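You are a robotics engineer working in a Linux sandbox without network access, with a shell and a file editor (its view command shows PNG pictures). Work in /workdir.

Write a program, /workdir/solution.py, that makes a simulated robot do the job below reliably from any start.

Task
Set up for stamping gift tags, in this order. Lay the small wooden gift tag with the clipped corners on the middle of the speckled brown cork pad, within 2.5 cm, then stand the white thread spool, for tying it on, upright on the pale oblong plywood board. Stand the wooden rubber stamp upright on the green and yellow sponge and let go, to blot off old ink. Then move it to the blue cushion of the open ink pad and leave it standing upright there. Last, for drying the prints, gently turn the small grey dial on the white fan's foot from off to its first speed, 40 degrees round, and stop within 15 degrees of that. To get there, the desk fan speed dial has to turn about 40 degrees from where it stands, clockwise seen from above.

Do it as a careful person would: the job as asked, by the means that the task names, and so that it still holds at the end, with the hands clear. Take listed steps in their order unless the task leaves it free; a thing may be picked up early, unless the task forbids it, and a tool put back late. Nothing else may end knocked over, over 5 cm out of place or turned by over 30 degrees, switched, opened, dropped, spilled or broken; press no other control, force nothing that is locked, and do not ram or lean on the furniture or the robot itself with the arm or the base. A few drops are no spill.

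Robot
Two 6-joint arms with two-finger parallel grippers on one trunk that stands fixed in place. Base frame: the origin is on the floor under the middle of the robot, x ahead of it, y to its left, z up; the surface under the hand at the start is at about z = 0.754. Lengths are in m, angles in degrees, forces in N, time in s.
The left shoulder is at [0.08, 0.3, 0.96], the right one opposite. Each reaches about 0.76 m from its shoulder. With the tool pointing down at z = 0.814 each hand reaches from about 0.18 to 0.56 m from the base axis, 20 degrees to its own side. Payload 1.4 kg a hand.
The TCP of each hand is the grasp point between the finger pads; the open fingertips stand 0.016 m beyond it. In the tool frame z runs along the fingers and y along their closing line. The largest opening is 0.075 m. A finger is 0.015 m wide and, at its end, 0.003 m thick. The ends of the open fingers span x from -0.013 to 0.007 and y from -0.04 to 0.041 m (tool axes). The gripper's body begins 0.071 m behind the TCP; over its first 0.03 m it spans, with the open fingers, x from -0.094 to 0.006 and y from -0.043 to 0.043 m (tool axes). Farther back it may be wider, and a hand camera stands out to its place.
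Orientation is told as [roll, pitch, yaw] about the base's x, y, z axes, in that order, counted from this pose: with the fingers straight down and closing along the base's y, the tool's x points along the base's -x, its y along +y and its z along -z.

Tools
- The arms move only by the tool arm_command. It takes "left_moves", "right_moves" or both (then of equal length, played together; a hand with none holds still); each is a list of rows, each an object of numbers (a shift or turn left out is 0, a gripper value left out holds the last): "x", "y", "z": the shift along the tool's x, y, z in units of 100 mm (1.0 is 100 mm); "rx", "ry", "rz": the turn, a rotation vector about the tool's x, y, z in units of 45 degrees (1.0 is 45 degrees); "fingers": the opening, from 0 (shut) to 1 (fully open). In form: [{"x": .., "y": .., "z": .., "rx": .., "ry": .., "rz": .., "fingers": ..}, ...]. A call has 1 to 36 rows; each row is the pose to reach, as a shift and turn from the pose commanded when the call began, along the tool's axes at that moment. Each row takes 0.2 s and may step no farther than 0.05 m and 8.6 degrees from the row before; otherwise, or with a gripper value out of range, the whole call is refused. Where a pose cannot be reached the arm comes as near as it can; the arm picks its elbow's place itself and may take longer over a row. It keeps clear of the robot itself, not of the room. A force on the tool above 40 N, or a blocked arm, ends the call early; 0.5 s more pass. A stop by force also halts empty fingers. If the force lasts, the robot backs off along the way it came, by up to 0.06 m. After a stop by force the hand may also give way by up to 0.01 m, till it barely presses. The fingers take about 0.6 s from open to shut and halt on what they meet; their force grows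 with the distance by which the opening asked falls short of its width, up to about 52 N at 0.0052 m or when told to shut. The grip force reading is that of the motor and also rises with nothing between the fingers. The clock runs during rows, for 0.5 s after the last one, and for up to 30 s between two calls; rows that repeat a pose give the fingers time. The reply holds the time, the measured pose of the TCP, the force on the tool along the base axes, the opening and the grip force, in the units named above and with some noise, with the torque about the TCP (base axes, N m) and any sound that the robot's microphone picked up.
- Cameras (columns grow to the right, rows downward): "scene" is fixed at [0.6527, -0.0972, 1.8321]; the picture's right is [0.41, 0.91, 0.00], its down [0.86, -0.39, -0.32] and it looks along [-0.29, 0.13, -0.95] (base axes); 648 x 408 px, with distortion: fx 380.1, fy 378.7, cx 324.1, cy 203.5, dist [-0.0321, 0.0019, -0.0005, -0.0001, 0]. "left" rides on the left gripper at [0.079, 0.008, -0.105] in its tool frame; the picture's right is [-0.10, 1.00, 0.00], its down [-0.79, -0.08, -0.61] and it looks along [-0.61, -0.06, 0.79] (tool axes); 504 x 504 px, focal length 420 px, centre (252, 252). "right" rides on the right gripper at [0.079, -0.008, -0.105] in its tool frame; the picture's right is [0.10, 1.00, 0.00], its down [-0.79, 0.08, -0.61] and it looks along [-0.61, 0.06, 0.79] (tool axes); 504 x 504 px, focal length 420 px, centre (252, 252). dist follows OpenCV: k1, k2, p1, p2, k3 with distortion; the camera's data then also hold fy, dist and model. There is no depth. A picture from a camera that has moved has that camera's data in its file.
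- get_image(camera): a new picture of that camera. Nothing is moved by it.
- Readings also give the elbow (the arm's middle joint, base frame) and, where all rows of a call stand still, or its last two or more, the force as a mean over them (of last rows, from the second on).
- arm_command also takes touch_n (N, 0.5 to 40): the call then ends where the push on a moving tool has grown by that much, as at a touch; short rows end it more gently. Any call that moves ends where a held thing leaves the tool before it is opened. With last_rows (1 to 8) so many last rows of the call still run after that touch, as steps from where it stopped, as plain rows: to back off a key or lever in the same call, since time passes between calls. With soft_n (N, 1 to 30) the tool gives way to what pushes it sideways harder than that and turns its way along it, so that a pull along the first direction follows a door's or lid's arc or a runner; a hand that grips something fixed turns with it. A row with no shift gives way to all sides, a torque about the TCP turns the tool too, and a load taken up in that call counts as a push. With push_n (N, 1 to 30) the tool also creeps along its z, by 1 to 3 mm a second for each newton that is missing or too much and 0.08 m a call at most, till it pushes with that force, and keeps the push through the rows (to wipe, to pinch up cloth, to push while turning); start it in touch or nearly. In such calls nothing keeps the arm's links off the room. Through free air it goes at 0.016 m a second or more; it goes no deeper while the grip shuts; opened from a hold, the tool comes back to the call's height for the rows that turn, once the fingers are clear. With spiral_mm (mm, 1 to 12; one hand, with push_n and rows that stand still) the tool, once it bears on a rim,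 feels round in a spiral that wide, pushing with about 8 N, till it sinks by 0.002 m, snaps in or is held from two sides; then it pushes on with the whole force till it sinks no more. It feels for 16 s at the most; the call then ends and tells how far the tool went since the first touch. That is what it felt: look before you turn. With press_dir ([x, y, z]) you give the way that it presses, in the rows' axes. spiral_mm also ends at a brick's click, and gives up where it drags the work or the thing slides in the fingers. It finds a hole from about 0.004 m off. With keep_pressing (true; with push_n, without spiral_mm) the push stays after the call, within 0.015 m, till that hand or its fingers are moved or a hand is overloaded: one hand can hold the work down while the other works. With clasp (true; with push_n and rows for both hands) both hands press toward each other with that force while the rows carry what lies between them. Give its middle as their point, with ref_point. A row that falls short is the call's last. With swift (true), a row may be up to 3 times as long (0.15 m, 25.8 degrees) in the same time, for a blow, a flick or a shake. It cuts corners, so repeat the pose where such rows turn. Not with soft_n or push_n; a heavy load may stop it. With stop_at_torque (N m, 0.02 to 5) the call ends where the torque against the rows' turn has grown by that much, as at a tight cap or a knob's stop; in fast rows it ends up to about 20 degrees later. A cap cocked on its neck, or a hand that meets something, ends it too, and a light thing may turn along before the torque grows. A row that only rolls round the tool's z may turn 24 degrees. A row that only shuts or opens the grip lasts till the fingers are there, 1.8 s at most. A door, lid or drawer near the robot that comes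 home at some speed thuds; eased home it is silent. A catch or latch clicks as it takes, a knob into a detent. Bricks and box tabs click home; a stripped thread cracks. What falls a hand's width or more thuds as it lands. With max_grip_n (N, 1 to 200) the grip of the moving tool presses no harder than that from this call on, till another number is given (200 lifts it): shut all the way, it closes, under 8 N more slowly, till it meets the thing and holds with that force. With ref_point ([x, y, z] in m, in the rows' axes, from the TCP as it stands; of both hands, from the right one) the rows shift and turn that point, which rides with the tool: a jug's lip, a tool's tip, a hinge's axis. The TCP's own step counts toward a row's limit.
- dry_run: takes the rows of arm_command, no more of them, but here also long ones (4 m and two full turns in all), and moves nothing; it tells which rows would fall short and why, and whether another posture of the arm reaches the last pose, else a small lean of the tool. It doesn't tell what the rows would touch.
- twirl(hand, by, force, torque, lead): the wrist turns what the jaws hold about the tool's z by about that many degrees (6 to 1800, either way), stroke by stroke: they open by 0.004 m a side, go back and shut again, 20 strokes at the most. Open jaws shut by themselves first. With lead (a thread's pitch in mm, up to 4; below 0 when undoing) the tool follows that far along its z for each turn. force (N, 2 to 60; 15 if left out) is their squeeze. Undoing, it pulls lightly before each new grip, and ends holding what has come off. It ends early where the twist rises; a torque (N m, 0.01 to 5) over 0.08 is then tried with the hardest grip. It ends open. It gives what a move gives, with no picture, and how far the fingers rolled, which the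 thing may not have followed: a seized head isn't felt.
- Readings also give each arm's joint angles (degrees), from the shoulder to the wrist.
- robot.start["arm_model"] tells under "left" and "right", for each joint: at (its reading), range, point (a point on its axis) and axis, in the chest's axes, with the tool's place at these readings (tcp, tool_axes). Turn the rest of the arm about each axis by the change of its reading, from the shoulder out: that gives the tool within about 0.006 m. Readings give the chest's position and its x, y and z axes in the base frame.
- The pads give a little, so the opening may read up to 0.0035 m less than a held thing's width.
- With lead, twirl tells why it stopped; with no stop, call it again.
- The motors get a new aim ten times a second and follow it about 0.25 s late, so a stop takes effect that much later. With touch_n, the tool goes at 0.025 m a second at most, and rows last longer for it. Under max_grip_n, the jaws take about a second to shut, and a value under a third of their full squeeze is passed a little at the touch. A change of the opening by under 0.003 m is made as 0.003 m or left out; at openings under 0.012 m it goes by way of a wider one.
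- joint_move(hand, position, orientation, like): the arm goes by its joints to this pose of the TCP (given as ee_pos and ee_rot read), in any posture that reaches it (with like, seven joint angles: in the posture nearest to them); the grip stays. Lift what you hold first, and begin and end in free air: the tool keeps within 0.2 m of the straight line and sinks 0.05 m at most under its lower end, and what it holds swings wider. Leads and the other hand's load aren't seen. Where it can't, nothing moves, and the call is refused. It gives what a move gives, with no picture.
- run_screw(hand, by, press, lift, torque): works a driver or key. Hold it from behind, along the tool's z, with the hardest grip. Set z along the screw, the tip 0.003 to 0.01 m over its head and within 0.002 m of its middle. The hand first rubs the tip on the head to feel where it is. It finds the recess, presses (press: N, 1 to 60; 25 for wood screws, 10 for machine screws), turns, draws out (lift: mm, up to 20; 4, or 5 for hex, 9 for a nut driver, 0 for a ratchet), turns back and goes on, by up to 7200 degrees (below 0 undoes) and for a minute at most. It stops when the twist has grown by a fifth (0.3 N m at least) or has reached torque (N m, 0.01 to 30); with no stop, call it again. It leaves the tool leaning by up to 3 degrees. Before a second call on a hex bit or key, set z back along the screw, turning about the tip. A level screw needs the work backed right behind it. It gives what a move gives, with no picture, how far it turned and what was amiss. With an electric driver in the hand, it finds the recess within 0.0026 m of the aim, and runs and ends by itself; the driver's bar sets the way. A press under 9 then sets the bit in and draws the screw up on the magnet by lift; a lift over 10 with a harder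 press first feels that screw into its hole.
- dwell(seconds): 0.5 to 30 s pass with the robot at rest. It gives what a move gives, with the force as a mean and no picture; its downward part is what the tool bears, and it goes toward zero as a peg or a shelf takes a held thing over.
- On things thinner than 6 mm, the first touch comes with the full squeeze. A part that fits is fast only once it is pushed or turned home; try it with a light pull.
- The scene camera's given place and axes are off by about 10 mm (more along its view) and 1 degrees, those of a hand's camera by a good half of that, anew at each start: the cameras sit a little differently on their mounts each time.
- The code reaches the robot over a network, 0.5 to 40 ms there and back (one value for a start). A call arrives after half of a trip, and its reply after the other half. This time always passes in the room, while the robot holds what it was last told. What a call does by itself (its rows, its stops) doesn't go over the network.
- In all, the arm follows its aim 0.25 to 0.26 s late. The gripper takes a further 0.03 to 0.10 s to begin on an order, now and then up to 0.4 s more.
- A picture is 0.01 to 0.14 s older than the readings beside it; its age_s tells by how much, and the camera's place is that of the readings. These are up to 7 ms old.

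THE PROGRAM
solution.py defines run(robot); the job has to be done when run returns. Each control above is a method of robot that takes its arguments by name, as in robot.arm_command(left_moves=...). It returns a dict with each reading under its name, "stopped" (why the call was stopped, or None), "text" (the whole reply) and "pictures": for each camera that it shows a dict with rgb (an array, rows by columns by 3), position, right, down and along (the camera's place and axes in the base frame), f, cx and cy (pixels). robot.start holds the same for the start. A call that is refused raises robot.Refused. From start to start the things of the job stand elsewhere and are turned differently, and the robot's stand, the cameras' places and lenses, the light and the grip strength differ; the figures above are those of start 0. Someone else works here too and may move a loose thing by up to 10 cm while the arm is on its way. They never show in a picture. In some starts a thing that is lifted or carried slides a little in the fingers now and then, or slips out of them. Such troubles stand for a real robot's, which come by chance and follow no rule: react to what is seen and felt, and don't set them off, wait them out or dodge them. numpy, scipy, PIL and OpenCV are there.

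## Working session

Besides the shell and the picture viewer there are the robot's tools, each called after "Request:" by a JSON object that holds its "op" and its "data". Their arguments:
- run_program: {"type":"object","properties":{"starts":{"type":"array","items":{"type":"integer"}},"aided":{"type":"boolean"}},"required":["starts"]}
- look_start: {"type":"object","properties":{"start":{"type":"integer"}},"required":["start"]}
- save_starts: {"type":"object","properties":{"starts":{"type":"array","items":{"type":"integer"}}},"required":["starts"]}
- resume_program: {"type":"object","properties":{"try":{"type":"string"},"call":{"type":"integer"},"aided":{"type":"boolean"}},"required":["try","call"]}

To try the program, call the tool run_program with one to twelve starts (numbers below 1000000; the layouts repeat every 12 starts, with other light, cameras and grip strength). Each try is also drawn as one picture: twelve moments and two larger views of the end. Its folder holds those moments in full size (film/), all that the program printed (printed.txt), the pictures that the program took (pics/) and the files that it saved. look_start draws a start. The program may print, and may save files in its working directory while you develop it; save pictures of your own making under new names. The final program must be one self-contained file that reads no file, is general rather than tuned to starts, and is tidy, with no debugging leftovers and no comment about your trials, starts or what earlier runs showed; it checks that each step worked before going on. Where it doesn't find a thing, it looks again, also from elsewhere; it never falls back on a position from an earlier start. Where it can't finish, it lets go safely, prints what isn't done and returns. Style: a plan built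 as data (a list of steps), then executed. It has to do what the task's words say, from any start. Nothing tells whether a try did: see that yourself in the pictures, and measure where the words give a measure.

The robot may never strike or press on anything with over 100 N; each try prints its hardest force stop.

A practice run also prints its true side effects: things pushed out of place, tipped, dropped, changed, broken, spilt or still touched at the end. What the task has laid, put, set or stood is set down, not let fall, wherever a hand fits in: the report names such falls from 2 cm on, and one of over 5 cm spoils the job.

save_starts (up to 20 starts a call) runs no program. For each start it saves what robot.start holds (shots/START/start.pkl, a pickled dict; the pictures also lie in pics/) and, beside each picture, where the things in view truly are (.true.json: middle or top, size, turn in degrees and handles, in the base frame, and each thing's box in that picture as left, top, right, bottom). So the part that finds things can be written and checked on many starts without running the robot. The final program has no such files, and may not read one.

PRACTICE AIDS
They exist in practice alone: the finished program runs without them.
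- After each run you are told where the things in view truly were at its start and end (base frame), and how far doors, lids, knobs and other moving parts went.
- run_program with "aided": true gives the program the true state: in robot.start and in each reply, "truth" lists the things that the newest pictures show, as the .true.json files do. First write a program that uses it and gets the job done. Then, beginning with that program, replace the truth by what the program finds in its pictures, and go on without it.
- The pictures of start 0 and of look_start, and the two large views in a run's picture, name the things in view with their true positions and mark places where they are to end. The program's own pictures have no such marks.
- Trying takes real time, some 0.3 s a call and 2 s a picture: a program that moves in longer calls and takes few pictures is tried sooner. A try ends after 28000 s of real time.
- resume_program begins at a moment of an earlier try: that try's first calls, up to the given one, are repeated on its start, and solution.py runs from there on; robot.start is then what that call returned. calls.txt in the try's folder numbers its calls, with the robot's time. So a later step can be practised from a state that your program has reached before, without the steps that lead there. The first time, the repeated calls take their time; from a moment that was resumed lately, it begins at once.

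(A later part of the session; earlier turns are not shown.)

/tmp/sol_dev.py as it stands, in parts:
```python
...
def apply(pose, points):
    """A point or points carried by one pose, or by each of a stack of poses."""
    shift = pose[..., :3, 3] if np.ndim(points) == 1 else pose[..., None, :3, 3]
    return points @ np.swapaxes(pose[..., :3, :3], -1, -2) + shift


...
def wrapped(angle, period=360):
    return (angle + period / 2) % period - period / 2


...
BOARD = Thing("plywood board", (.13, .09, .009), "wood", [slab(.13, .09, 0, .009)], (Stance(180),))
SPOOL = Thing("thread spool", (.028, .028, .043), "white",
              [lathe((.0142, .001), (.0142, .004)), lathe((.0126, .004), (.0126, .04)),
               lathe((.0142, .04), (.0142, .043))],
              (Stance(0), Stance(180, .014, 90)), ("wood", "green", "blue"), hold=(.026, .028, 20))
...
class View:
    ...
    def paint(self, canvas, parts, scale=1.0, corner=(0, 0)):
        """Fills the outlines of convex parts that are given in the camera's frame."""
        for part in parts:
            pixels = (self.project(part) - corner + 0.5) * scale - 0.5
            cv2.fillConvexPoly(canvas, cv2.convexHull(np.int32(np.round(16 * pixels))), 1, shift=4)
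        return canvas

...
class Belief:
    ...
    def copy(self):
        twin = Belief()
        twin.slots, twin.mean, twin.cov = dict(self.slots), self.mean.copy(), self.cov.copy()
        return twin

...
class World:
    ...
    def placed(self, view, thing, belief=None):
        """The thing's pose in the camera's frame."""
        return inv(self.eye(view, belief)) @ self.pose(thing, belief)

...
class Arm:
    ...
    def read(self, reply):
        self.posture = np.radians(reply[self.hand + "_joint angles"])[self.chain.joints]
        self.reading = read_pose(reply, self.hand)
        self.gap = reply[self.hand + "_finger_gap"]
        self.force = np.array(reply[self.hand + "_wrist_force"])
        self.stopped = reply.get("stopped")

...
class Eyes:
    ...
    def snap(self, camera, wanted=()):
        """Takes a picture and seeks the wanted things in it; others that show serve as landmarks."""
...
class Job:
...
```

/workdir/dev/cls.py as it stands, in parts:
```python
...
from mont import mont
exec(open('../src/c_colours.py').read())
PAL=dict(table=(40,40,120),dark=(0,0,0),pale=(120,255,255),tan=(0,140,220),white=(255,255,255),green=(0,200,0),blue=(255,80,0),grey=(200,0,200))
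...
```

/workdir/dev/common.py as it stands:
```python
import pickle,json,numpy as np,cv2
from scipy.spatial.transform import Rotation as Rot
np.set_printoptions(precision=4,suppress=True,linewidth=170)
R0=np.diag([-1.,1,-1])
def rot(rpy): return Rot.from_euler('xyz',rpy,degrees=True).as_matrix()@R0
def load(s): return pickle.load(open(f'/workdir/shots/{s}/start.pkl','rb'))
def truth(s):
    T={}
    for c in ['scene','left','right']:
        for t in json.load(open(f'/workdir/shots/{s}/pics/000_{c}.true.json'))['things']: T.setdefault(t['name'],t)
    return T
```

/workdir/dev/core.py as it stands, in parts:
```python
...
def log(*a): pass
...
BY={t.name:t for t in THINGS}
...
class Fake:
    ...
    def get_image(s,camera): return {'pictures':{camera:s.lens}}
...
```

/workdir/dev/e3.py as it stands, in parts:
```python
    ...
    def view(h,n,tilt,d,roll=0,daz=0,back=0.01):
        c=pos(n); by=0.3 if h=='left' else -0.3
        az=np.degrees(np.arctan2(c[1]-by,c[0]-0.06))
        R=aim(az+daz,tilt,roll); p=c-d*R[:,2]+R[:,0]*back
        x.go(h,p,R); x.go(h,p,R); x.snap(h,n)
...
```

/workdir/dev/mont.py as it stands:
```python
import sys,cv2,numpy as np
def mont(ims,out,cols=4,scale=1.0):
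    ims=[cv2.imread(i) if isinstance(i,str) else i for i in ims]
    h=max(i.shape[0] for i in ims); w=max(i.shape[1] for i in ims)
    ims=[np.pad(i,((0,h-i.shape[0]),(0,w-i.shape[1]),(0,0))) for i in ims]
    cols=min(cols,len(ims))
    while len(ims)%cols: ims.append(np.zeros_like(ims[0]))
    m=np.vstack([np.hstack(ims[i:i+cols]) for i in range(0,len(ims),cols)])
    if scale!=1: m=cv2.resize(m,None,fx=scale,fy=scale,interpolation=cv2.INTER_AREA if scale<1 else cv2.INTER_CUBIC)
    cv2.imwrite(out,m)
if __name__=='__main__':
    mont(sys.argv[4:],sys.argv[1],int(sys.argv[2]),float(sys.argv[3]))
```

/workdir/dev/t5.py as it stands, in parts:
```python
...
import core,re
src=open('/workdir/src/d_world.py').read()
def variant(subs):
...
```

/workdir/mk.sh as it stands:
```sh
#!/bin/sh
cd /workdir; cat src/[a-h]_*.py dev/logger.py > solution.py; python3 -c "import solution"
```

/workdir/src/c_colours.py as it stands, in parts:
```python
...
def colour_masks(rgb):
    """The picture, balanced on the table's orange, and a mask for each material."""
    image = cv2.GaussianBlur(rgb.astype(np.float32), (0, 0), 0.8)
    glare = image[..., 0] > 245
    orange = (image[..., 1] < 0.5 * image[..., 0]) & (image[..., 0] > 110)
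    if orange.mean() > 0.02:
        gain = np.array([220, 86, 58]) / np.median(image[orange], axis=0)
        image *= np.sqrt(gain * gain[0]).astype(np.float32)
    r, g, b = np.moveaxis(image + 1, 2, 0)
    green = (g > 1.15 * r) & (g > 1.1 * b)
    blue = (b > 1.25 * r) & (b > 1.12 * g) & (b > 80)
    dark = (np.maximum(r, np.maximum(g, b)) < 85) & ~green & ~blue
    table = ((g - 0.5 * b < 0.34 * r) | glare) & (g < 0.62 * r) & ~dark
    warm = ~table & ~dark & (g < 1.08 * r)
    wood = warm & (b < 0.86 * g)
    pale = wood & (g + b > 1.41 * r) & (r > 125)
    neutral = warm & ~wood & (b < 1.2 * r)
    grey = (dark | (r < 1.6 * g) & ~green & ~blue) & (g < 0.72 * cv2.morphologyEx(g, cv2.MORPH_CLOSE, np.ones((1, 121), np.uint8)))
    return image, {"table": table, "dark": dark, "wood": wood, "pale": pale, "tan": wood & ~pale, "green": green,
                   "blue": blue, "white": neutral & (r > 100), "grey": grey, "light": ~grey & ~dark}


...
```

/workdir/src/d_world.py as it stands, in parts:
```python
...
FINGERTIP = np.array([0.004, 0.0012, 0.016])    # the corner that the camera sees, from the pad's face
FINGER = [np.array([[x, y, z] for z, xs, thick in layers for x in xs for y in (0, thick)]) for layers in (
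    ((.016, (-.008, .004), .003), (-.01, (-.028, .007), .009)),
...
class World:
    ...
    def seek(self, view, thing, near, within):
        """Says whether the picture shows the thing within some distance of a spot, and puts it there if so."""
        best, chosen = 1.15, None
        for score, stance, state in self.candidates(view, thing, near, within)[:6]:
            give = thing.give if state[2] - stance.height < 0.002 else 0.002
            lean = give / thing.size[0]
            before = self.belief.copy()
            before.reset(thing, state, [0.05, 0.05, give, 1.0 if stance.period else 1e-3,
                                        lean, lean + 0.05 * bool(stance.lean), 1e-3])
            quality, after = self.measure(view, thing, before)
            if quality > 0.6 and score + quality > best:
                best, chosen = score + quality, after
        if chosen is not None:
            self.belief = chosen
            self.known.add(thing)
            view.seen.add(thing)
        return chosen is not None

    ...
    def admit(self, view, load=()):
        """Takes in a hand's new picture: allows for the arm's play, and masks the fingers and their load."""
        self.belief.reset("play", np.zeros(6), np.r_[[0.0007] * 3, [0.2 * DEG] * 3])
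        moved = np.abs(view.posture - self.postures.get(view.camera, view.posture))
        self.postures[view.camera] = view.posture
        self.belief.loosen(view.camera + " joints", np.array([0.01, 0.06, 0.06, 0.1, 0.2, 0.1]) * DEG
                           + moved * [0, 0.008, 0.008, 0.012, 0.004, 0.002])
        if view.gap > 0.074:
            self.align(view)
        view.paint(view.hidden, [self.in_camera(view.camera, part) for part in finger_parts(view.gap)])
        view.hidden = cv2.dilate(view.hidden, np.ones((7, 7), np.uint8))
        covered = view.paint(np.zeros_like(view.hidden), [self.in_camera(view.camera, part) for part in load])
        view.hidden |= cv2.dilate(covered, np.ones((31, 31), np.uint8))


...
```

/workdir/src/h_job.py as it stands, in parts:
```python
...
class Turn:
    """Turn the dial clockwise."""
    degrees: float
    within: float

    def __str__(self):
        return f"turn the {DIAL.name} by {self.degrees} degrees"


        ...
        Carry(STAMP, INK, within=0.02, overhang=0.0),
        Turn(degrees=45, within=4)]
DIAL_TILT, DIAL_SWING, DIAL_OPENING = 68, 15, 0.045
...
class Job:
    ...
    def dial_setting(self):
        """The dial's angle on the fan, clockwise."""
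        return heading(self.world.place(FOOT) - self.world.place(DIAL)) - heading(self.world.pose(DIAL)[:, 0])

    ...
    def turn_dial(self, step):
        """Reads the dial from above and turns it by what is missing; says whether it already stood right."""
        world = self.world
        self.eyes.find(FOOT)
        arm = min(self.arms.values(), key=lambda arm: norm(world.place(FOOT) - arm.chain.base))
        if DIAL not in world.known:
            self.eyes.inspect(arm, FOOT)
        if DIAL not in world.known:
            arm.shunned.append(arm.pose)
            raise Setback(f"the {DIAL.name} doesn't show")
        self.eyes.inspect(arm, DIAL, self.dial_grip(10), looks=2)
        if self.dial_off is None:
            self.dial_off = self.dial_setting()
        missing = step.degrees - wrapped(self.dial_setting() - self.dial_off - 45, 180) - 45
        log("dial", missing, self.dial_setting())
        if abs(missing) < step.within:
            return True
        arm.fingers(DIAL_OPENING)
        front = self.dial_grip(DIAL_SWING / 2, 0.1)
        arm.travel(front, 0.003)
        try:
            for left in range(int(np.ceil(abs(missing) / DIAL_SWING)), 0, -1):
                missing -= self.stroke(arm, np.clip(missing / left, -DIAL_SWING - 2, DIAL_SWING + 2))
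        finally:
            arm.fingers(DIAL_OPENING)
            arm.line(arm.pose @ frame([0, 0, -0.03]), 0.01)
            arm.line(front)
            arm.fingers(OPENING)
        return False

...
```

View /workdir/v/a.png

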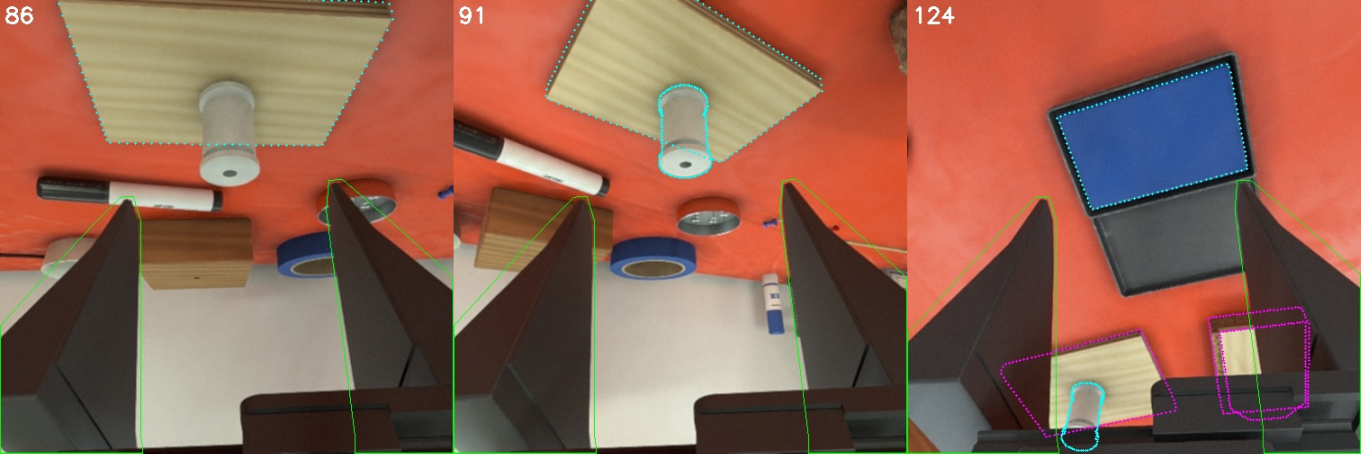

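```bash
cd /workdir/dev && cat > s1.py <<'EOF'
from core import *
rows=[]
ims=[]
for d in sorted(glob.glob('/workdir/runs/01[018]_*')):
    if not os.path.exists(d+'/log.pkl'): continue
    st,views=pickle.load(open(d+'/log.pkl','rb'))
    r=d.split('/')[-1]
    def each(job,v,e):
        w=job.world
        if v.camera=='scene' or 'thread spool' not in e['wanted']: return
        out=[]
        for th in (SPOOL,BOARD):
            if th not in w.known: 
                out.append('gone'); continue
            m=v.paint(np.zeros_like(v.hidden),[apply(w.placed(v,th),p) for p in th.parts])
            if th is BOARD and SPOOL in w.known: m&=1-cv2.dilate(v.paint(np.zeros_like(v.hidden),[apply(w.placed(v,SPOOL),p) for p in SPOOL.parts]),np.ones((9,9)))
            m=(cv2.erode(m,np.ones((5,5)))>0)&(v.hidden==0)
            if m.sum()<50: out.append('-'); continue
            px=v.image[m]+1
            out.append(f"{np.percentile(px[:,2]/px[:,1],[2,10,50,90,98]).round(2)} g/r {np.percentile(px[:,1]/px[:,0],[10,50,90]).round(2)}")
        print(r,e['n'],*out)
    # only replay the relevant pictures
    [p.setdefault('rgb',np.zeros((504,504,3),np.uint8)) for p in st['pictures'].values()]
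    f=Fake(st); job=Job(f); w=job.world
    for e in views:
        if e['camera']=='scene' or 'thread spool' not in e['wanted'] or e['n']<40: continue
        if len(e['before'][0])!=len(w.belief.mean): continue
        f.lens=dict(e['lens'],rgb=cv2.imread(f"{d}/raw_{e['n']:03d}.png")[...,::-1])
        w.belief.mean,w.belief.cov=e['before'][0].copy(),e['before'][1].copy(); w.known={BY[n] for n in e['before'][2]}
        a=job.arms[e['camera']]; a.posture,a.reading,a.gap=e['posture'],e['reading'],e['gap']; a.held=None
        v=job.eyes.snap(e['camera'],[BY[n] for n in e['wanted']])
        if SPOOL not in w.known and 'thread spool' in e['before'][2]: w.known.add(SPOOL)
        each(job,v,e)
EOF
grep -n "import" common.py | head -3; sed -i '1a import os' s1.py; python3 s1.py
```

```text
1:import pickle,json,numpy as np,cv2
2:from scipy.spatial.transform import Rotation as Rot
010_start0 46 - -
010_start0 49 - -
010_start0 75 - [0.72 0.74 0.76 0.89 0.94] g/r [0.89 0.91 0.92]
011_start1 60 [0.86 0.9  0.95 0.95 0.96] g/r [0.76 1.   1.01] -
011_start1 62 [0.91 0.92 0.93 0.94 0.94] g/r [1.   1.01 1.01] -
011_start1 84 [0.83 0.84 0.88 0.95 0.96] g/r [0.83 0.86 0.97] [0.66 0.72 0.76 0.78 0.78] g/r [0.71 0.87 0.89]
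011_start2 54 [0.9  0.92 0.95 0.95 0.95] g/r [0.79 0.99 0.99] -
011_start2 57 [0.9  0.92 0.94 0.95 0.96] g/r [0.79 1.   1.01] -
011_start2 79 [0.86 0.86 0.92 0.96 0.97] g/r [0.84 0.92 1.  ] [0.72 0.73 0.76 0.78 0.79] g/r [0.86 0.88 0.89]
011_start4 58 [0.92 0.93 0.97 0.98 0.98] g/r [0.78 1.01 1.02] [0.71 0.76 0.79 0.99 1.  ] g/r [0.76 0.97 1.  ]
011_start4 61 [0.92 0.93 0.97 0.98 0.98] g/r [0.77 1.03 1.04] [0.72 0.78 0.8  0.99 1.  ] g/r [0.8  0.94 1.  ]
011_start4 83 [0.86 0.91 0.96 0.96 0.96] g/r [0.92 0.95 0.95] [0.74 0.74 0.76 0.78 0.78] g/r [0.85 0.87 0.88]
011_start5 64 [0.86 0.88 0.92 0.94 0.94] g/r [0.77 0.95 0.97] [0.63 0.69 0.75 0.76 0.77] g/r [0.68 0.87 0.88]
011_start5 66 [0.9  0.91 0.94 0.96 0.96] g/r [0.77 0.9  0.99] -
011_start5 86 [0.84 0.85 0.88 0.92 0.92] g/r [0.86 0.9  0.93] [0.67 0.7  0.72 0.74 0.74] g/r [0.82 0.84 0.85]
018_start10 57 [0.93 0.94 0.95 0.98 0.98] g/r [0.8  0.9  1.02] -
018_start10 60 [0.95 0.96 0.97 0.99 1.  ] g/r [0.82 0.86 1.04] -
018_start10 84 [0.86 0.87 0.89 0.97 0.97] g/r [0.79 0.84 0.92] [0.72 0.73 0.75 0.76 0.77] g/r [0.8  0.83 0.87]
018_start3 60 [0.88 0.89 0.92 0.94 0.94] g/r [0.82 0.92 1.01] [0.67 0.7  0.77 0.78 0.78] g/r [0.71 0.91 0.92]
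018_start3 64 [0.91 0.92 0.93 0.95 0.96] g/r [0.83 0.88 1.04] -
018_start3 86 [0.68 0.81 0.85 0.91 0.92] g/r [0.89 0.92 1.  ] [0.64 0.69 0.72 0.74 0.75] g/r [0.82 0.89 0.9 ]
018_start3 91 [0.85 0.86 0.89 0.95 0.96] g/r [0.91 0.94 1.03] [0.7  0.73 0.75 0.77 0.78] g/r [0.9  0.92 0.93]
018_start6 61 [0.92 0.93 0.96 0.99 1.  ] g/r [0.83 0.92 1.04] -
018_start6 65 [0.82 0.84 0.87 0.91 0.91] g/r [0.66 0.77 0.98] [0.64 0.67 0.75 0.76 0.76] g/r [0.66 0.89 0.9 ]
018_start6 88 [0.85 0.86 0.88 0.98 1.  ] g/r [0.85 0.88 0.95] [0.68 0.73 0.75 0.77 0.77] g/r [0.73 0.87 0.88]
018_start7 61 [0.91 0.93 0.95 0.96 0.97] g/r [0.79 0.91 1.01] [0.7  0.74 0.78 0.8  0.8 ] g/r [0.72 0.92 0.93]
018_start7 64 [0.96 0.97 0.99 1.   1.01] g/r [0.81 0.88 1.05] -
018_start7 87 [0.9  0.91 0.94 0.99 0.99] g/r [0.92 0.97 1.02] [0.75 0.76 0.78 0.8  0.81] g/r [0.9  0.92 0.93]
018_start7 205 [0.91 0.92 0.94 1.   1.  ] g/r [0.91 0.96 1.02] [0.73 0.76 0.79 0.81 0.82] g/r [0.77 0.93 0.94]
```

```bash
cd /workdir && python3 - <<'EOF'
import re
def sub(f,a,b):
    s=open(f).read(); assert s.count(a)==1,(f,a,s.count(a)); open(f,'w').write(s.replace(a,b))
sub('src/c_colours.py','''    neutral = warm & ~wood & (b < 1.2 * r)
''','''    cream = np.median(b[pale] / g[pale]) if pale.mean() > 0.02 else 0.79
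    neutral = warm & (b > min(cream + 0.07, 0.86) * g) & (b < 1.2 * r)
''')
sub('src/d_world.py','''            lean = give / thing.size[0]
''','''            lean = min(give / thing.size[0], 0.025)
''')
sub('src/d_world.py','''        view.hidden = cv2.dilate(view.hidden, np.ones((7, 7), np.uint8))
''','''        view.hidden[int(RACK * len(view.hidden)):] = 1
        view.hidden = cv2.dilate(view.hidden, np.ones((7, 7), np.uint8))
''')
sub('src/d_world.py','''FINGER = [np''','''RACK = 0.83                                     # how far down a hand's picture the fingers' rack begins
FINGER = [np''')
sub('src/h_job.py','''    degrees: float
    within: float

    def __str__(self):
        return f"turn''','''    degrees: float
    beyond: tuple           # least and most by which it is to end past that mark, so that the speed engages

    def __str__(self):
        return f"turn''')
sub('src/h_job.py','Turn(degrees=45, within=4)','Turn(degrees=40, beyond=(1, 9))')
sub('src/h_job.py','''        missing = step.degrees - wrapped(self.dial_setting() - self.dial_off - 45, 180) - 45
        log("dial", missing, self.dial_setting())
        if abs(missing) < step.within:
''','''        missing = wrapped(step.degrees + np.mean(step.beyond) - self.dial_setting() + self.dial_off, 180)
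        log("dial", missing, self.dial_setting())
        if abs(missing) < np.ptp(step.beyond) / 2:
''')
EOF
sh mk.sh
```

```text
(no output)
```

Request:
{"op": "run_program", "data": {"starts": [8,9,11,12,13,14], "aided": true}}

```text
start 8: the program ran to its end; ended at 330 s after 201 calls; force stops 0; side effects: none; picture: runs/020_start8/film.png
truly, at the start (base frame, m): plywood gift tag middle [0.431, 0.106, 0.762], turned -90.0 degrees; cork pad middle [0.418, 0.305, 0.769], turned 157.0 degrees; thread spool middle [0.365, 0.138, 0.781], turned 77.0 degrees; plywood base board middle [0.561, 0.315, 0.764], turned -179.0 degrees; rubber stamp middle [0.417, -0.249, 0.799], turned -57.0 degrees; sponge middle [0.237, -0.028, 0.776]; ink top [0.585, 0.157, 0.774], turned -111.0 degrees; desk fan speed dial middle [0.665, -0.18, 0.807], turned to 0.0 degrees (shut 0.0, open 120.0); rough wood block middle [0.512, 0.478, 0.782], turned -77.0 degrees; hot glue gun middle [0.515, -0.054, 0.81], turned 142.0 degrees; ink pad middle [0.619, 0.144, 0.768], turned -111.0 degrees; desk fan vanes middle [0.693, -0.18, 1.025], turned to 0.0 degrees (shut 0.0, open 180.0); desk fan middle [0.735, -0.18, 0.959], turned -90.0 degrees; marker pen middle [0.745, 0.29, 0.769], turned -104.0 degrees; art brush middle [0.68, -0.56, 0.865], turned -80.0 degrees; pin tin middle [0.775, 0.47, 0.768], turned -90.0 degrees
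truly, at the end (base frame, m): plywood gift tag middle [0.417, 0.304, 0.78], turned -23.0 degrees; cork pad middle [0.418, 0.305, 0.769], turned 157.0 degrees; thread spool middle [0.56, 0.315, 0.79], turned -23.0 degrees; plywood base board middle [0.561, 0.315, 0.764], turned -179.0 degrees; rubber stamp middle [0.587, 0.157, 0.813], turned -111.0 degrees; sponge middle [0.236, -0.028, 0.776]; ink top [0.585, 0.157, 0.774], turned -111.0 degrees; desk fan speed dial middle [0.665, -0.18, 0.807], turned to 43.7 degrees (shut 0.0, open 120.0); rough wood block middle [0.512, 0.478, 0.782], turned -77.0 degrees; ice-cream stick middle [0.519, 0.455, 0.806], turned -65.0 degrees; art brush middle [0.68, -0.56, 0.865], turned -80.0 degrees
truly, parts that move: desk fan speed dial turns from 0 (shut) to 120 (open) degrees: 0 at the start, 0 to 43.7 on the way, 43.7 at the end; desk fan vanes turns from 0 (shut) to 180 (open) degrees: 0 at the start, 0 to 44874.4 on the way, 44874.4 at the end; glue gun switch slides from 0 (shut) to 8 (open) mm: 0 at the start, 0 to 0 on the way, 0 at the end; glue gun trigger slides from 0 (shut) to 12 (open) mm: -0 at the start, -0 to -0 on the way, -0 at the end
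Done: put the gift tag on the cork pad.
Done: put the thread spool on the plywood board.
Done: put the rubber stamp on the sponge.
Done: put the rubber stamp on the ink cushion.
Done: turn the speed dial by 40 degrees.

start 9: the program ran to its end; ended at 338 s after 210 calls; force stops 0; side effects: none; picture: runs/020_start9/film.png
truly, at the start (base frame, m): plywood gift tag middle [0.476, 0.137, 0.762], turned -90.0 degrees; cork pad middle [0.446, 0.32, 0.769], turned -85.0 degrees; thread spool middle [0.369, 0.186, 0.781], turned 32.0 degrees; plywood base board middle [0.584, 0.295, 0.764], turned 141.0 degrees; rubber stamp middle [0.294, -0.066, 0.799], turned 173.0 degrees; sponge middle [0.289, 0.031, 0.776]; ink top [0.599, 0.108, 0.775], turned -75.0 degrees; desk fan speed dial middle [0.665, -0.18, 0.807], turned to 0.0 degrees (shut 0.0, open 120.0); ice-cream stick middle [0.519, 0.455, 0.806], turned -65.0 degrees; rough wood block middle [0.512, 0.478, 0.782], turned -77.0 degrees; hot glue gun middle [0.515, -0.054, 0.81], turned 142.0 degrees; ink pad middle [0.634, 0.117, 0.771], turned -75.0 degrees; desk fan vanes middle [0.693, -0.18, 1.025], turned to 0.0 degrees (shut 0.0, open 180.0); desk fan middle [0.735, -0.18, 0.959], turned -90.0 degrees; marker pen middle [0.745, 0.29, 0.769], turned -104.0 degrees; art brush middle [0.68, -0.56, 0.865], turned -80.0 degrees
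truly, at the end (base frame, m): plywood gift tag middle [0.446, 0.321, 0.78], turned -85.0 degrees; cork pad middle [0.444, 0.32, 0.769], turned -85.0 degrees; thread spool middle [0.589, 0.3, 0.79], turned 14.0 degrees; plywood base board middle [0.584, 0.295, 0.764], turned 141.0 degrees; rubber stamp middle [0.602, 0.105, 0.815], turned 104.0 degrees; sponge middle [0.291, 0.027, 0.776]; ink top [0.599, 0.108, 0.775], turned -75.0 degrees; desk fan speed dial middle [0.665, -0.18, 0.807], turned to 43.6 degrees (shut 0.0, open 120.0); ice-cream stick middle [0.519, 0.455, 0.806], turned -65.0 degrees; rough wood block middle [0.512, 0.478, 0.782], turned -77.0 degrees; art brush middle [0.68, -0.56, 0.865], turned -80.0 degrees
truly, parts that move: desk fan speed dial turns from 0 (shut) to 120 (open) degrees: 0 at the start, 0 to 43.6 on the way, 43.6 at the end; desk fan vanes turns from 0 (shut) to 180 (open) degrees: 0 at the start, 0 to 44647 on the way, 44647 at the end; glue gun switch slides from 0 (shut) to 8 (open) mm: 0 at the start, 0 to 0 on the way, 0 at the end; glue gun trigger slides from 0 (shut) to 12 (open) mm: -0 at the start, -0 to -0 on the way, -0 at the end
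Done: put the gift tag on the cork pad.
Done: put the thread spool on the plywood board.
Done: put the rubber stamp on the sponge.
Done: put the rubber stamp on the ink cushion.
Done: turn the speed dial by 40 degrees.

start 11: the program ran to its end; ended at 344 s after 206 calls; force stops 0; side effects: none; picture: runs/020_start11/film.png
truly, at the start (base frame, m): plywood gift tag middle [0.409, 0.138, 0.762], turned -90.0 degrees; cork pad middle [0.432, 0.291, 0.769], turned -173.0 degrees; thread spool middle [0.335, 0.27, 0.781], turned -138.0 degrees; plywood base board middle [0.564, 0.273, 0.764], turned 92.0 degrees; rubber stamp middle [0.349, -0.172, 0.799], turned 108.0 degrees; sponge middle [0.309, -0.043, 0.776]; ink top [0.576, 0.105, 0.774], turned 92.0 degrees; desk fan speed dial middle [0.665, -0.18, 0.807], turned to 0.0 degrees (shut 0.0, open 120.0); ice-cream stick middle [0.519, 0.455, 0.806], turned -65.0 degrees; rough wood block middle [0.512, 0.478, 0.782], turned -77.0 degrees; ink pad middle [0.54, 0.104, 0.768], turned 92.0 degrees; hot glue gun middle [0.515, -0.054, 0.81], turned 142.0 degrees; desk fan vanes middle [0.693, -0.18, 1.025], turned to 0.0 degrees (shut 0.0, open 180.0); desk fan middle [0.735, -0.18, 0.959], turned -90.0 degrees; marker pen middle [0.745, 0.29, 0.769], turned -104.0 degrees; art brush middle [0.68, -0.56, 0.865], turned -80.0 degrees
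truly, at the end (base frame, m): plywood gift tag middle [0.434, 0.297, 0.78], turned 97.0 degrees; cork pad middle [0.438, 0.293, 0.769], turned -173.0 degrees; thread spool middle [0.562, 0.274, 0.79], turned 115.0 degrees; plywood base board middle [0.564, 0.273, 0.764], turned 92.0 degrees; rubber stamp middle [0.58, 0.107, 0.813], turned -87.0 degrees; sponge middle [0.308, -0.042, 0.776]; ink top [0.576, 0.105, 0.774], turned 92.0 degrees; desk fan speed dial middle [0.665, -0.18, 0.807], turned to 44.1 degrees (shut 0.0, open 120.0); ice-cream stick middle [0.519, 0.455, 0.806], turned -65.0 degrees; rough wood block middle [0.512, 0.478, 0.782], turned -77.0 degrees; art brush middle [0.68, -0.56, 0.865], turned -80.0 degrees; chequered paper vanes middle [0.53, 0.865, 0.769], its own corners [[0.421, 0.916, 0.765], [0.479, 0.756, 0.764], [0.536, 0.862, 0.765], [0.581, 0.974, 0.764]], 79% lying open; chequered pinwheel hub middle [0.53, 0.865, 0.763], turned to 0.0 degrees (shut 0.0, open 360.0)
truly, parts that move: desk fan speed dial turns from 0 (shut) to 120 (open) degrees: 0 at the start, 0 to 44.1 on the way, 44.1 at the end; desk fan vanes turns from 0 (shut) to 180 (open) degrees: 0 at the start, 0 to 44293.2 on the way, 44293.2 at the end; glue gun trigger slides from 0 (shut) to 12 (open) mm: -0 at the start, -0 to -0 on the way, -0 at the end; glue gun switch slides from 0 (shut) to 8 (open) mm: 0 at the start, 0 to 0 on the way, 0 at the end; chequered pinwheel hub turns from 0 (shut) to 360 (open) degrees: 0 at the start, 0 to 0 on the way, 0 at the end
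Done: put the gift tag on the cork pad.
Done: put the thread spool on the plywood board.
Done: put the rubber stamp on the sponge.
Done: put the rubber stamp on the ink cushion.
Done: turn the speed dial by 40 degrees.

start 12: the program ran to its end; ended at 390 s after 232 calls; force stops 0; side effects: none; picture: runs/020_start12/film.png
truly, at the start (base frame, m): plywood gift tag middle [0.442, 0.158, 0.762], turned -90.0 degrees; cork pad middle [0.407, 0.273, 0.769], turned -99.0 degrees; thread spool middle [0.267, 0.217, 0.781], turned -157.0 degrees; plywood base board middle [0.637, 0.373, 0.764], turned 75.0 degrees; rubber stamp middle [0.269, -0.205, 0.799], turned -136.0 degrees; sponge middle [0.279, -0.114, 0.776]; ink top [0.705, 0.174, 0.774], turned 117.0 degrees; desk fan speed dial middle [0.665, -0.18, 0.807], turned to 0.0 degrees (shut 0.0, open 120.0); ice-cream stick middle [0.519, 0.455, 0.806], turned -65.0 degrees; rough wood block middle [0.512, 0.478, 0.782], turned -77.0 degrees; hot glue gun middle [0.515, -0.054, 0.81], turned 142.0 degrees; ink pad middle [0.673, 0.158, 0.768], turned 117.0 degrees; desk fan vanes middle [0.693, -0.18, 1.025], turned to 0.0 degrees (shut 0.0, open 180.0); desk fan middle [0.735, -0.18, 0.959], turned -90.0 degrees; marker pen middle [0.745, 0.29, 0.769], turned -104.0 degrees; art brush middle [0.68, -0.56, 0.865], turned -80.0 degrees
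truly, at the end (base frame, m): plywood gift tag middle [0.405, 0.269, 0.78], turned 81.0 degrees; cork pad middle [0.406, 0.273, 0.769], turned -99.0 degrees; thread spool middle [0.638, 0.374, 0.79], turned 138.0 degrees; plywood base board middle [0.637, 0.373, 0.764], turned 75.0 degrees; rubber stamp middle [0.706, 0.174, 0.813], turned -63.0 degrees; sponge middle [0.277, -0.114, 0.776]; ink top [0.705, 0.174, 0.774], turned 117.0 degrees; desk fan speed dial middle [0.665, -0.18, 0.807], turned to 47.1 degrees (shut 0.0, open 120.0); rough wood block middle [0.512, 0.478, 0.782], turned -77.0 degrees; ice-cream stick middle [0.519, 0.455, 0.806], turned -65.0 degrees; art brush middle [0.68, -0.56, 0.865], turned -80.0 degrees
truly, parts that move: desk fan speed dial turns from 0 (shut) to 120 (open) degrees: 0 at the start, 0 to 47.1 on the way, 47.1 at the end; desk fan vanes turns from 0 (shut) to 180 (open) degrees: 0 at the start, 0 to 125582 on the way, 125582 at the end; glue gun trigger slides from 0 (shut) to 12 (open) mm: -0 at the start, -0 to -0 on the way, -0 at the end; glue gun switch slides from 0 (shut) to 8 (open) mm: 0 at the start, 0 to 0 on the way, 0 at the end
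Done: put the gift tag on the cork pad.
Done: put the thread spool on the plywood board.
Done: put the rubber stamp on the sponge.
Done: put the rubber stamp on the ink cushion.
Done: turn the speed dial by 40 degrees.
Done: put the thread spool on the plywood board.

start 13: the program ran to its end; ended at 406 s after 244 calls; force stops 0; side effects: none; picture: runs/020_start13/film.png
truly, at the start (base frame, m): plywood gift tag middle [0.417, 0.131, 0.762], turned -90.0 degrees; cork pad middle [0.436, 0.242, 0.769], turned 4.0 degrees; thread spool middle [0.216, 0.165, 0.781], turned 107.0 degrees; plywood base board middle [0.638, 0.303, 0.764], turned 102.0 degrees; rubber stamp middle [0.4, -0.272, 0.799], turned -131.0 degrees; sponge middle [0.318, -0.083, 0.776]; ink top [0.64, 0.158, 0.774], turned 163.0 degrees; desk fan speed dial middle [0.665, -0.18, 0.807], turned to 0.0 degrees (shut 0.0, open 120.0); ice-cream stick middle [0.519, 0.455, 0.806], turned -65.0 degrees; rough wood block middle [0.512, 0.478, 0.782], turned -77.0 degrees; hot glue gun middle [0.515, -0.054, 0.81], turned 142.0 degrees; ink pad middle [0.63, 0.123, 0.768], turned 163.0 degrees; desk fan vanes middle [0.693, -0.18, 1.025], turned to 0.0 degrees (shut 0.0, open 180.0); desk fan middle [0.735, -0.18, 0.959], turned -90.0 degrees; marker pen middle [0.745, 0.29, 0.769], turned -104.0 degrees; art brush middle [0.68, -0.56, 0.865], turned -80.0 degrees
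truly, at the end (base frame, m): plywood gift tag middle [0.435, 0.243, 0.78], turned 4.0 degrees; cork pad middle [0.436, 0.242, 0.769], turned 4.0 degrees; thread spool middle [0.64, 0.304, 0.79], turned -162.0 degrees; plywood base board middle [0.638, 0.303, 0.764], turned 102.0 degrees; rubber stamp middle [0.644, 0.161, 0.813], turned 162.0 degrees; sponge middle [0.318, -0.081, 0.776]; ink top [0.642, 0.157, 0.774], turned 163.0 degrees; desk fan speed dial middle [0.665, -0.18, 0.807], turned to 43.7 degrees (shut 0.0, open 120.0); rough wood block middle [0.512, 0.478, 0.782], turned -77.0 degrees; ice-cream stick middle [0.519, 0.455, 0.806], turned -65.0 degrees; art brush middle [0.68, -0.56, 0.865], turned -80.0 degrees
truly, parts that move: desk fan speed dial turns from 0 (shut) to 120 (open) degrees: 0 at the start, 0 to 43.7 on the way, 43.7 at the end; desk fan vanes turns from 0 (shut) to 180 (open) degrees: 0 at the start, 0 to 41740.9 on the way, 41740.9 at the end; glue gun trigger slides from 0 (shut) to 12 (open) mm: -0 at the start, -0 to -0 on the way, -0 at the end; glue gun switch slides from 0 (shut) to 8 (open) mm: 0 at the start, 0 to 0 on the way, 0 at the end
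Done: put the gift tag on the cork pad.
Done: put the thread spool on the plywood board.
Setback: the rubber stamp doesn't show from close by.
Done: put the rubber stamp on the sponge.
Done: put the rubber stamp on the ink cushion.
Done: turn the speed dial by 40 degrees.

start 14: the program ran to its end; ended at 627 s after 408 calls; force stops 0; side effects: none; picture: runs/020_start14/film.png
truly, at the start (base frame, m): plywood gift tag middle [0.454, 0.093, 0.762], turned -90.0 degrees; cork pad middle [0.413, 0.2, 0.769], turned 67.0 degrees; thread spool middle [0.264, 0.178, 0.781], turned 34.0 degrees; plywood base board middle [0.584, 0.312, 0.764], turned -16.0 degrees; rubber stamp middle [0.409, -0.193, 0.799], turned 100.0 degrees; sponge middle [0.276, 0.05, 0.776]; ink top [0.625, 0.116, 0.774], turned -3.0 degrees; desk fan speed dial middle [0.665, -0.18, 0.807], turned to 0.0 degrees (shut 0.0, open 120.0); ice-cream stick middle [0.519, 0.455, 0.806], turned -65.0 degrees; rough wood block middle [0.512, 0.478, 0.782], turned -77.0 degrees; hot glue gun middle [0.515, -0.054, 0.81], turned 142.0 degrees; ink pad middle [0.627, 0.152, 0.768], turned -3.0 degrees; desk fan vanes middle [0.693, -0.18, 1.025], turned to 0.0 degrees (shut 0.0, open 180.0); desk fan middle [0.735, -0.18, 0.959], turned -90.0 degrees; marker pen middle [0.745, 0.29, 0.769], turned -104.0 degrees; art brush middle [0.68, -0.56, 0.865], turned -80.0 degrees
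truly, at the end (base frame, m): plywood gift tag middle [0.416, 0.198, 0.78], turned -112.0 degrees; cork pad middle [0.414, 0.2, 0.769], turned 67.0 degrees; thread spool middle [0.585, 0.312, 0.79], turned -53.0 degrees; plywood base board middle [0.584, 0.312, 0.764], turned -16.0 degrees; rubber stamp middle [0.624, 0.113, 0.813], turned 177.0 degrees; sponge middle [0.275, 0.051, 0.776]; ink top [0.626, 0.116, 0.774], turned -3.0 degrees; desk fan speed dial middle [0.665, -0.179, 0.807], turned to 60.2 degrees (shut 0.0, open 120.0); ice-cream stick middle [0.519, 0.455, 0.806], turned -65.0 degrees; rough wood block middle [0.512, 0.478, 0.782], turned -77.0 degrees; art brush middle [0.68, -0.56, 0.865], turned -80.0 degrees
truly, parts that move: desk fan speed dial turns from 0 (shut) to 120 (open) degrees: 0 at the start, 0 to 60.6 on the way, 60.2 at the end; desk fan vanes turns from 0 (shut) to 180 (open) degrees: 0 at the start, 0 to 793272 on the way, 793272 at the end; glue gun trigger slides from 0 (shut) to 12 (open) mm: -0 at the start, -0 to -0 on the way, -0 at the end; glue gun switch slides from 0 (shut) to 8 (open) mm: 0 at the start, 0 to 0 on the way, 0 at the end
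Done: put the gift tag on the cork pad.
Done: put the thread spool on the plywood board.
Done: put the rubber stamp on the sponge.
Done: put the rubber stamp on the ink cushion.
Not done: turn the speed dial by 40 degrees.
```

```bash
cd /workdir && awk '/ink cushion\.$/{f=1} f' runs/020_start14/trace.txt | sed 's/ true\[.*//' | cut -c1-170 | head -120
```

```text
Done: put the rubber stamp on the ink cushion.
[148 35s] right (0.515,-0.153,0.908 az-10 t40)  foot*:-1,-8 dial*:-1,-7 a6/0.0
[151 36s] right (0.563,-0.208,0.894 az10 t40)  foot*:-2,-8 dial*:-1,-7 a4/0.0
[153 37s] right (0.543,-0.150,0.941 az-19 t30)  foot*:-1,-8 dial*:-0,-7 a4/0.0
[153 37s] dial 45.0 3.381884095213477
[159 37s] right (0.609,-0.195,0.836 az7 t67)  dial*:-1,-8 a2/0.0
[162 37s] at dial (0.652,-0.189,0.813 az7 t68) err [ 0.6  0.1 -1.2] 0.3deg f [-1.   0.   2.2] gap 0.0449
[163 37s] shut (0.652,-0.189,0.813 az7 t68) err [ 0.5  0.2 -1.3] 0.3deg f [-0.8 -0.5  1. ] gap 0.03
[164 37s] swing (0.652,-0.186,0.811 az-8 t68) err [-0.7 -1.4  0.4] 0.7deg f [-4.6 -1.8  1.5] gap 0.03
[169 37s] right (0.611,-0.194,0.843 az7 t68)  dial*:-4,-8 a14/14.4
[175 37s] at dial (0.649,-0.190,0.813 az7 t68) err [ 0.1  0.1 -1.2] 0.3deg f [-2.4  0.   1.1] gap 0.0452
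[176 37s] shut (0.649,-0.190,0.813 az7 t68) err [-0.   0.8 -1.5] 0.3deg f [-2.9 -0.6  0.1] gap 0.0304
[177 37s] swing (0.649,-0.186,0.812 az-8 t68) err [-0.9 -0.2  0.7] 0.7deg f [-2.3 -1.2  0.8] gap 0.0304
[182 37s] right (0.608,-0.196,0.843 az8 t68)  dial*:-6,-8 a28/28.9
[185 37s] at dial (0.647,-0.190,0.813 az8 t68) err [ 0.1  0.9 -0.2] 0.3deg f [-4.6 -1.5  1.4] gap 0.0446
[186 37s] shut (0.647,-0.190,0.813 az8 t68) err [1.4 0.9 0.5] 0.3deg f [-2.9 -0.9  2. ] gap 0.03
[187 37s] swing (0.648,-0.186,0.814 az-8 t68) err [-0.8 -0.6  0.4] 0.7deg f [-5.1 -2.4  1.9] gap 0.03
[196 38s] right (0.582,-0.190,0.867 az0 t51)  foot*:-3,-7 dial*:-4,-6 a45/44.1
[199 39s] right (0.545,-0.237,0.943 az21 t30)  foot*:-2,-6 dial*:-2,-7 a-146/44.1
[199 40s] dial 12.997714103836529 -144.61583000862308
[205 40s] right (0.606,-0.195,0.837 az7 t67)  dial*:-3,-7 a-143/44.1
[208 40s] at dial (0.650,-0.188,0.814 az7 t68) err [0.1 0.4 0.2] 0.2deg f [-4.9 -0.7  2.4] gap 0.0449
[209 40s] shut (0.650,-0.188,0.814 az7 t68) err [-0.1 -1.7 -1.8] 0.5deg f [-3.9 -0.2  1.7] gap 0.0307
[210 40s] swing (0.650,-0.187,0.812 az-6 t68) err [-0.6  0.4  0.4] 1.0deg f [-2.7 -0.7  1.8] gap 0.0307
[219 41s] right (0.585,-0.202,0.865 az11 t51)  foot*:-1,-8 dial*:-1,-8 a-127/60.2
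[221 42s] right (0.568,-0.156,0.896 az-19 t40)  foot*:-1,-8 dial*:0,-7 a-123/60.1
[221 42s] dial -8.316840791146944 -123.30127511363956
[227 43s] right (0.609,-0.184,0.839 az-5 t67)  dial*:-1,-7 a-122/60.1
[231 43s] at dial (0.652,-0.186,0.814 az-5 t68) err [-0.8 -0.4 -1. ] 0.3deg f [-3.5 -1.1  1.3] gap 0.0446
[232 43s] shut (0.652,-0.186,0.814 az-5 t68) err [-0.5 -1.9 -1.6] 0.4deg f [-4.3 -1.4  2.7] gap 0.0304
[233 43s] swing (0.652,-0.189,0.812 az3 t68) err [ 0.2  0.7 -0.2] 1.1deg f [-4.9  0.6  3.1] gap 0.0304
[241 44s] right (0.562,-0.209,0.894 az11 t41)  foot*:-1,-7 dial*:-0,-7 a-125/60.3
[244 45s] right (0.566,-0.152,0.900 az-19 t40)  foot*:-1,-7 dial*:0,-7 a-122/60.2
[244 45s] dial -9.429657451615014 -122.18845845317149
[249 46s] right (0.610,-0.184,0.841 az-5 t67)  dial*:-1,-6 a-122/60.1
[252 46s] at dial (0.652,-0.185,0.814 az-5 t68) err [ 1.3 -0.5  0.3] 0.5deg f [-5.8 -1.2  2.7] gap 0.0449
[253 46s] shut (0.652,-0.185,0.814 az-5 t68) err [ 2.1 -2.7  0.3] 0.2deg f [-4.3 -0.5  2.4] gap 0.03
[254 46s] swing (0.655,-0.189,0.815 az4 t68) err [-0.4  1.1  0. ] 0.7deg f [-1.2  1.2  3.1] gap 0.03
[263 47s] right (0.563,-0.207,0.899 az11 t40)  foot*:-0,-6 dial*:-0,-6 a-125/60.3
[266 47s] right (0.566,-0.153,0.897 az-19 t40)  foot*:-0,-7 dial*:0,-6 a-122/60.2
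[266 47s] dial -9.272060183390977 -122.34605572139553
[272 48s] right (0.609,-0.182,0.841 az-5 t67)  dial*:-1,-6 a-122/60.1
[274 48s] at dial (0.652,-0.185,0.815 az-5 t68) err [-0.3  1.2 -0.7] 0.5deg f [-3.9 -0.1  2.2] gap 0.0449
[275 48s] shut (0.652,-0.185,0.815 az-5 t68) err [ 0.4 -1.3 -1.2] 0.4deg f [-4.4 -1.   3. ] gap 0.03
[276 48s] swing (0.653,-0.188,0.813 az4 t68) err [0.2 0.  0.1] 0.8deg f [-4.8  0.3  2.2] gap 0.03
[284 49s] right (0.563,-0.206,0.896 az10 t41)  foot*:-0,-5 dial*:-0,-6 a-126/60.3
[287 50s] right (0.565,-0.153,0.897 az-19 t40)  foot*:-0,-6 dial*:0,-6 a-122/60.2
[287 50s] dial -9.296726563065533 -122.32138934172099
[293 51s] right (0.610,-0.182,0.841 az-5 t67)  dial*:-1,-5 a-122/60.1
[299 51s] at dial (0.652,-0.184,0.815 az-5 t68) err [-0.9 -0.8 -0.8] 0.4deg f [-4.8 -0.8  0.9] gap 0.0449
[300 51s] shut (0.652,-0.184,0.815 az-5 t68) err [-1.1 -2.1 -0.9] 0.7deg f [-6.7 -1.2  2. ] gap 0.0304
[301 51s] swing (0.651,-0.188,0.814 az4 t67) err [ 0.3  0.4 -0.3] 0.9deg f [-6.1  0.8  4.5] gap 0.0304
[309 52s] right (0.562,-0.207,0.895 az11 t40)  foot*:0,-5 dial*:-0,-6 a-127/60.3
[312 53s] right (0.565,-0.153,0.898 az-19 t40)  foot*:0,-6 dial*:0,-5 a-122/60.2
[312 53s] dial -8.810723550037778 -122.80739235474873
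[318 53s] right (0.609,-0.181,0.840 az-5 t67)  dial*:-0,-5 a-122/60.1
[322 53s] at dial (0.652,-0.184,0.815 az-5 t68) err [ 1.1  0.5 -0.6] 0.4deg f [-2.3 -0.2  1.6] gap 0.0449
[323 54s] shut (0.652,-0.184,0.815 az-5 t68) err [ 1.  -1.6 -0.6] 0.4deg f [-3.5 -1.5  1.2] gap 0.03
[324 54s] swing (0.653,-0.187,0.815 az4 t68) err [ 0.1  0.  -0.4] 0.7deg f [-2.   0.7  2.3] gap 0.03
[333 54s] right (0.563,-0.207,0.897 az11 t40)  foot*:0,-5 dial*:-0,-5 a-125/60.3
[337 55s] right (0.565,-0.153,0.896 az-19 t40)  foot*:1,-6 dial*:1,-5 a-122/60.2
[337 55s] dial -9.519029083895305 -122.0990868208912
[343 56s] right (0.609,-0.181,0.841 az-5 t68)  dial*:0,-5 a-122/60.1
[347 56s] at dial (0.653,-0.184,0.815 az-5 t68) err [ 0.7 -0.3 -0.4] 0.3deg f [-4.8 -0.9  1.4] gap 0.0449
[348 56s] shut (0.653,-0.184,0.815 az-5 t68) err [ 0.9 -2.8 -0.4] 0.5deg f [-5.1  0.6  2.5] gap 0.03
[349 56s] swing (0.654,-0.188,0.815 az4 t68) err [-0.1  0.6 -0.6] 1.0deg f [-4.8  0.1  3.4] gap 0.03
[357 58s] right (0.563,-0.206,0.897 az11 t41)  foot*:1,-4 dial*:0,-5 a-127/60.3
[360 59s] right (0.566,-0.152,0.900 az-19 t40)  foot*:1,-5 dial*:1,-5 a-123/60.2
[360 59s] dial -8.747996501546197 -122.87011940324034
[366 59s] right (0.610,-0.182,0.842 az-5 t67)  dial*:0,-4 a-123/60.1
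[373 59s] at dial (0.653,-0.183,0.816 az-5 t68) err [ 0.6 -0.9  0.1] 0.2deg f [-3.4  0.4  0.9] gap 0.0449
[374 59s] shut (0.653,-0.183,0.816 az-5 t68) err [ 0.8 -2.5  0.1] 0.6deg f [-4.5 -0.3  2.2] gap 0.03
[375 59s] swing (0.654,-0.188,0.816 az4 t68) err [ 0.4  0.2 -0.4] 0.6deg f [-3.6  0.5  3.5] gap 0.03
[386 61s] right (0.565,-0.208,0.901 az11 t41)  foot*:1,-3 dial*:0,-5 a-128/60.2
[388 62s] right (0.542,-0.146,0.945 az-19 t30)  foot*:1,-4 dial*:1,-5 a-123/60.2
[388 62s] dial -8.12922896904206 -123.48888693574449
[395 63s] right (0.609,-0.182,0.839 az-4 t67)  dial*:0,-5 a-123/60.1
[399 63s] at dial (0.653,-0.183,0.816 az-4 t68) err [ 0.2 -0.9  0.2] 0.2deg f [-4.1 -0.4  1.7] gap 0.0449
[400 63s] shut (0.653,-0.183,0.816 az-4 t68) err [ 0.2 -2.8 -0.2] 0.4deg f [-3.7 -1.5  2.2] gap 0.0304
[401 63s] swing (0.654,-0.188,0.816 az4 t68) err [-0.1  0.2 -0.4] 1.1deg f [-6.1 -0.5  3.6] gap 0.03
Not done: turn the speed dial by 40 degrees.
```

```bash
cd /workdir && cp solution.py /tmp/sol_dev.py; cat > solution.py <<'EOF'
import numpy as np
from scipy.spatial.transform import Rotation as R
def run(robot):
    def show(tag, r):
        t2 = robot.get_image(camera='right')['truth'] + robot.get_image(camera='scene')['truth']
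        d = {x['name']: x for x in t2}
        print(tag, r['right_ee_rot'], r['right_moment'], r.get('stopped'), d.get('desk fan speed dial', {}).get('now'), d.get('desk fan',{}).get('yaw'), [l for l in r['text'].split('\n') if 'ound' in l or 'click' in l or 'hear' in l])
    r = robot.start
    show('start', r)
    for deg in [4]*7 + [-4]*9:
        M = R.from_euler('xyz', r['right_ee_rot'], degrees=True).as_matrix() @ np.diag([-1, 1, -1])
        d = M.T @ [0, 0, deg / 45]
        r = robot.arm_command(right_moves=[dict(rx=d[0], ry=d[1], rz=d[2])] * 2, ref_point=[0, 0, 0.013])
        show(deg, r)
    print(r['text'])
EOF
```

```text
(no output)
```

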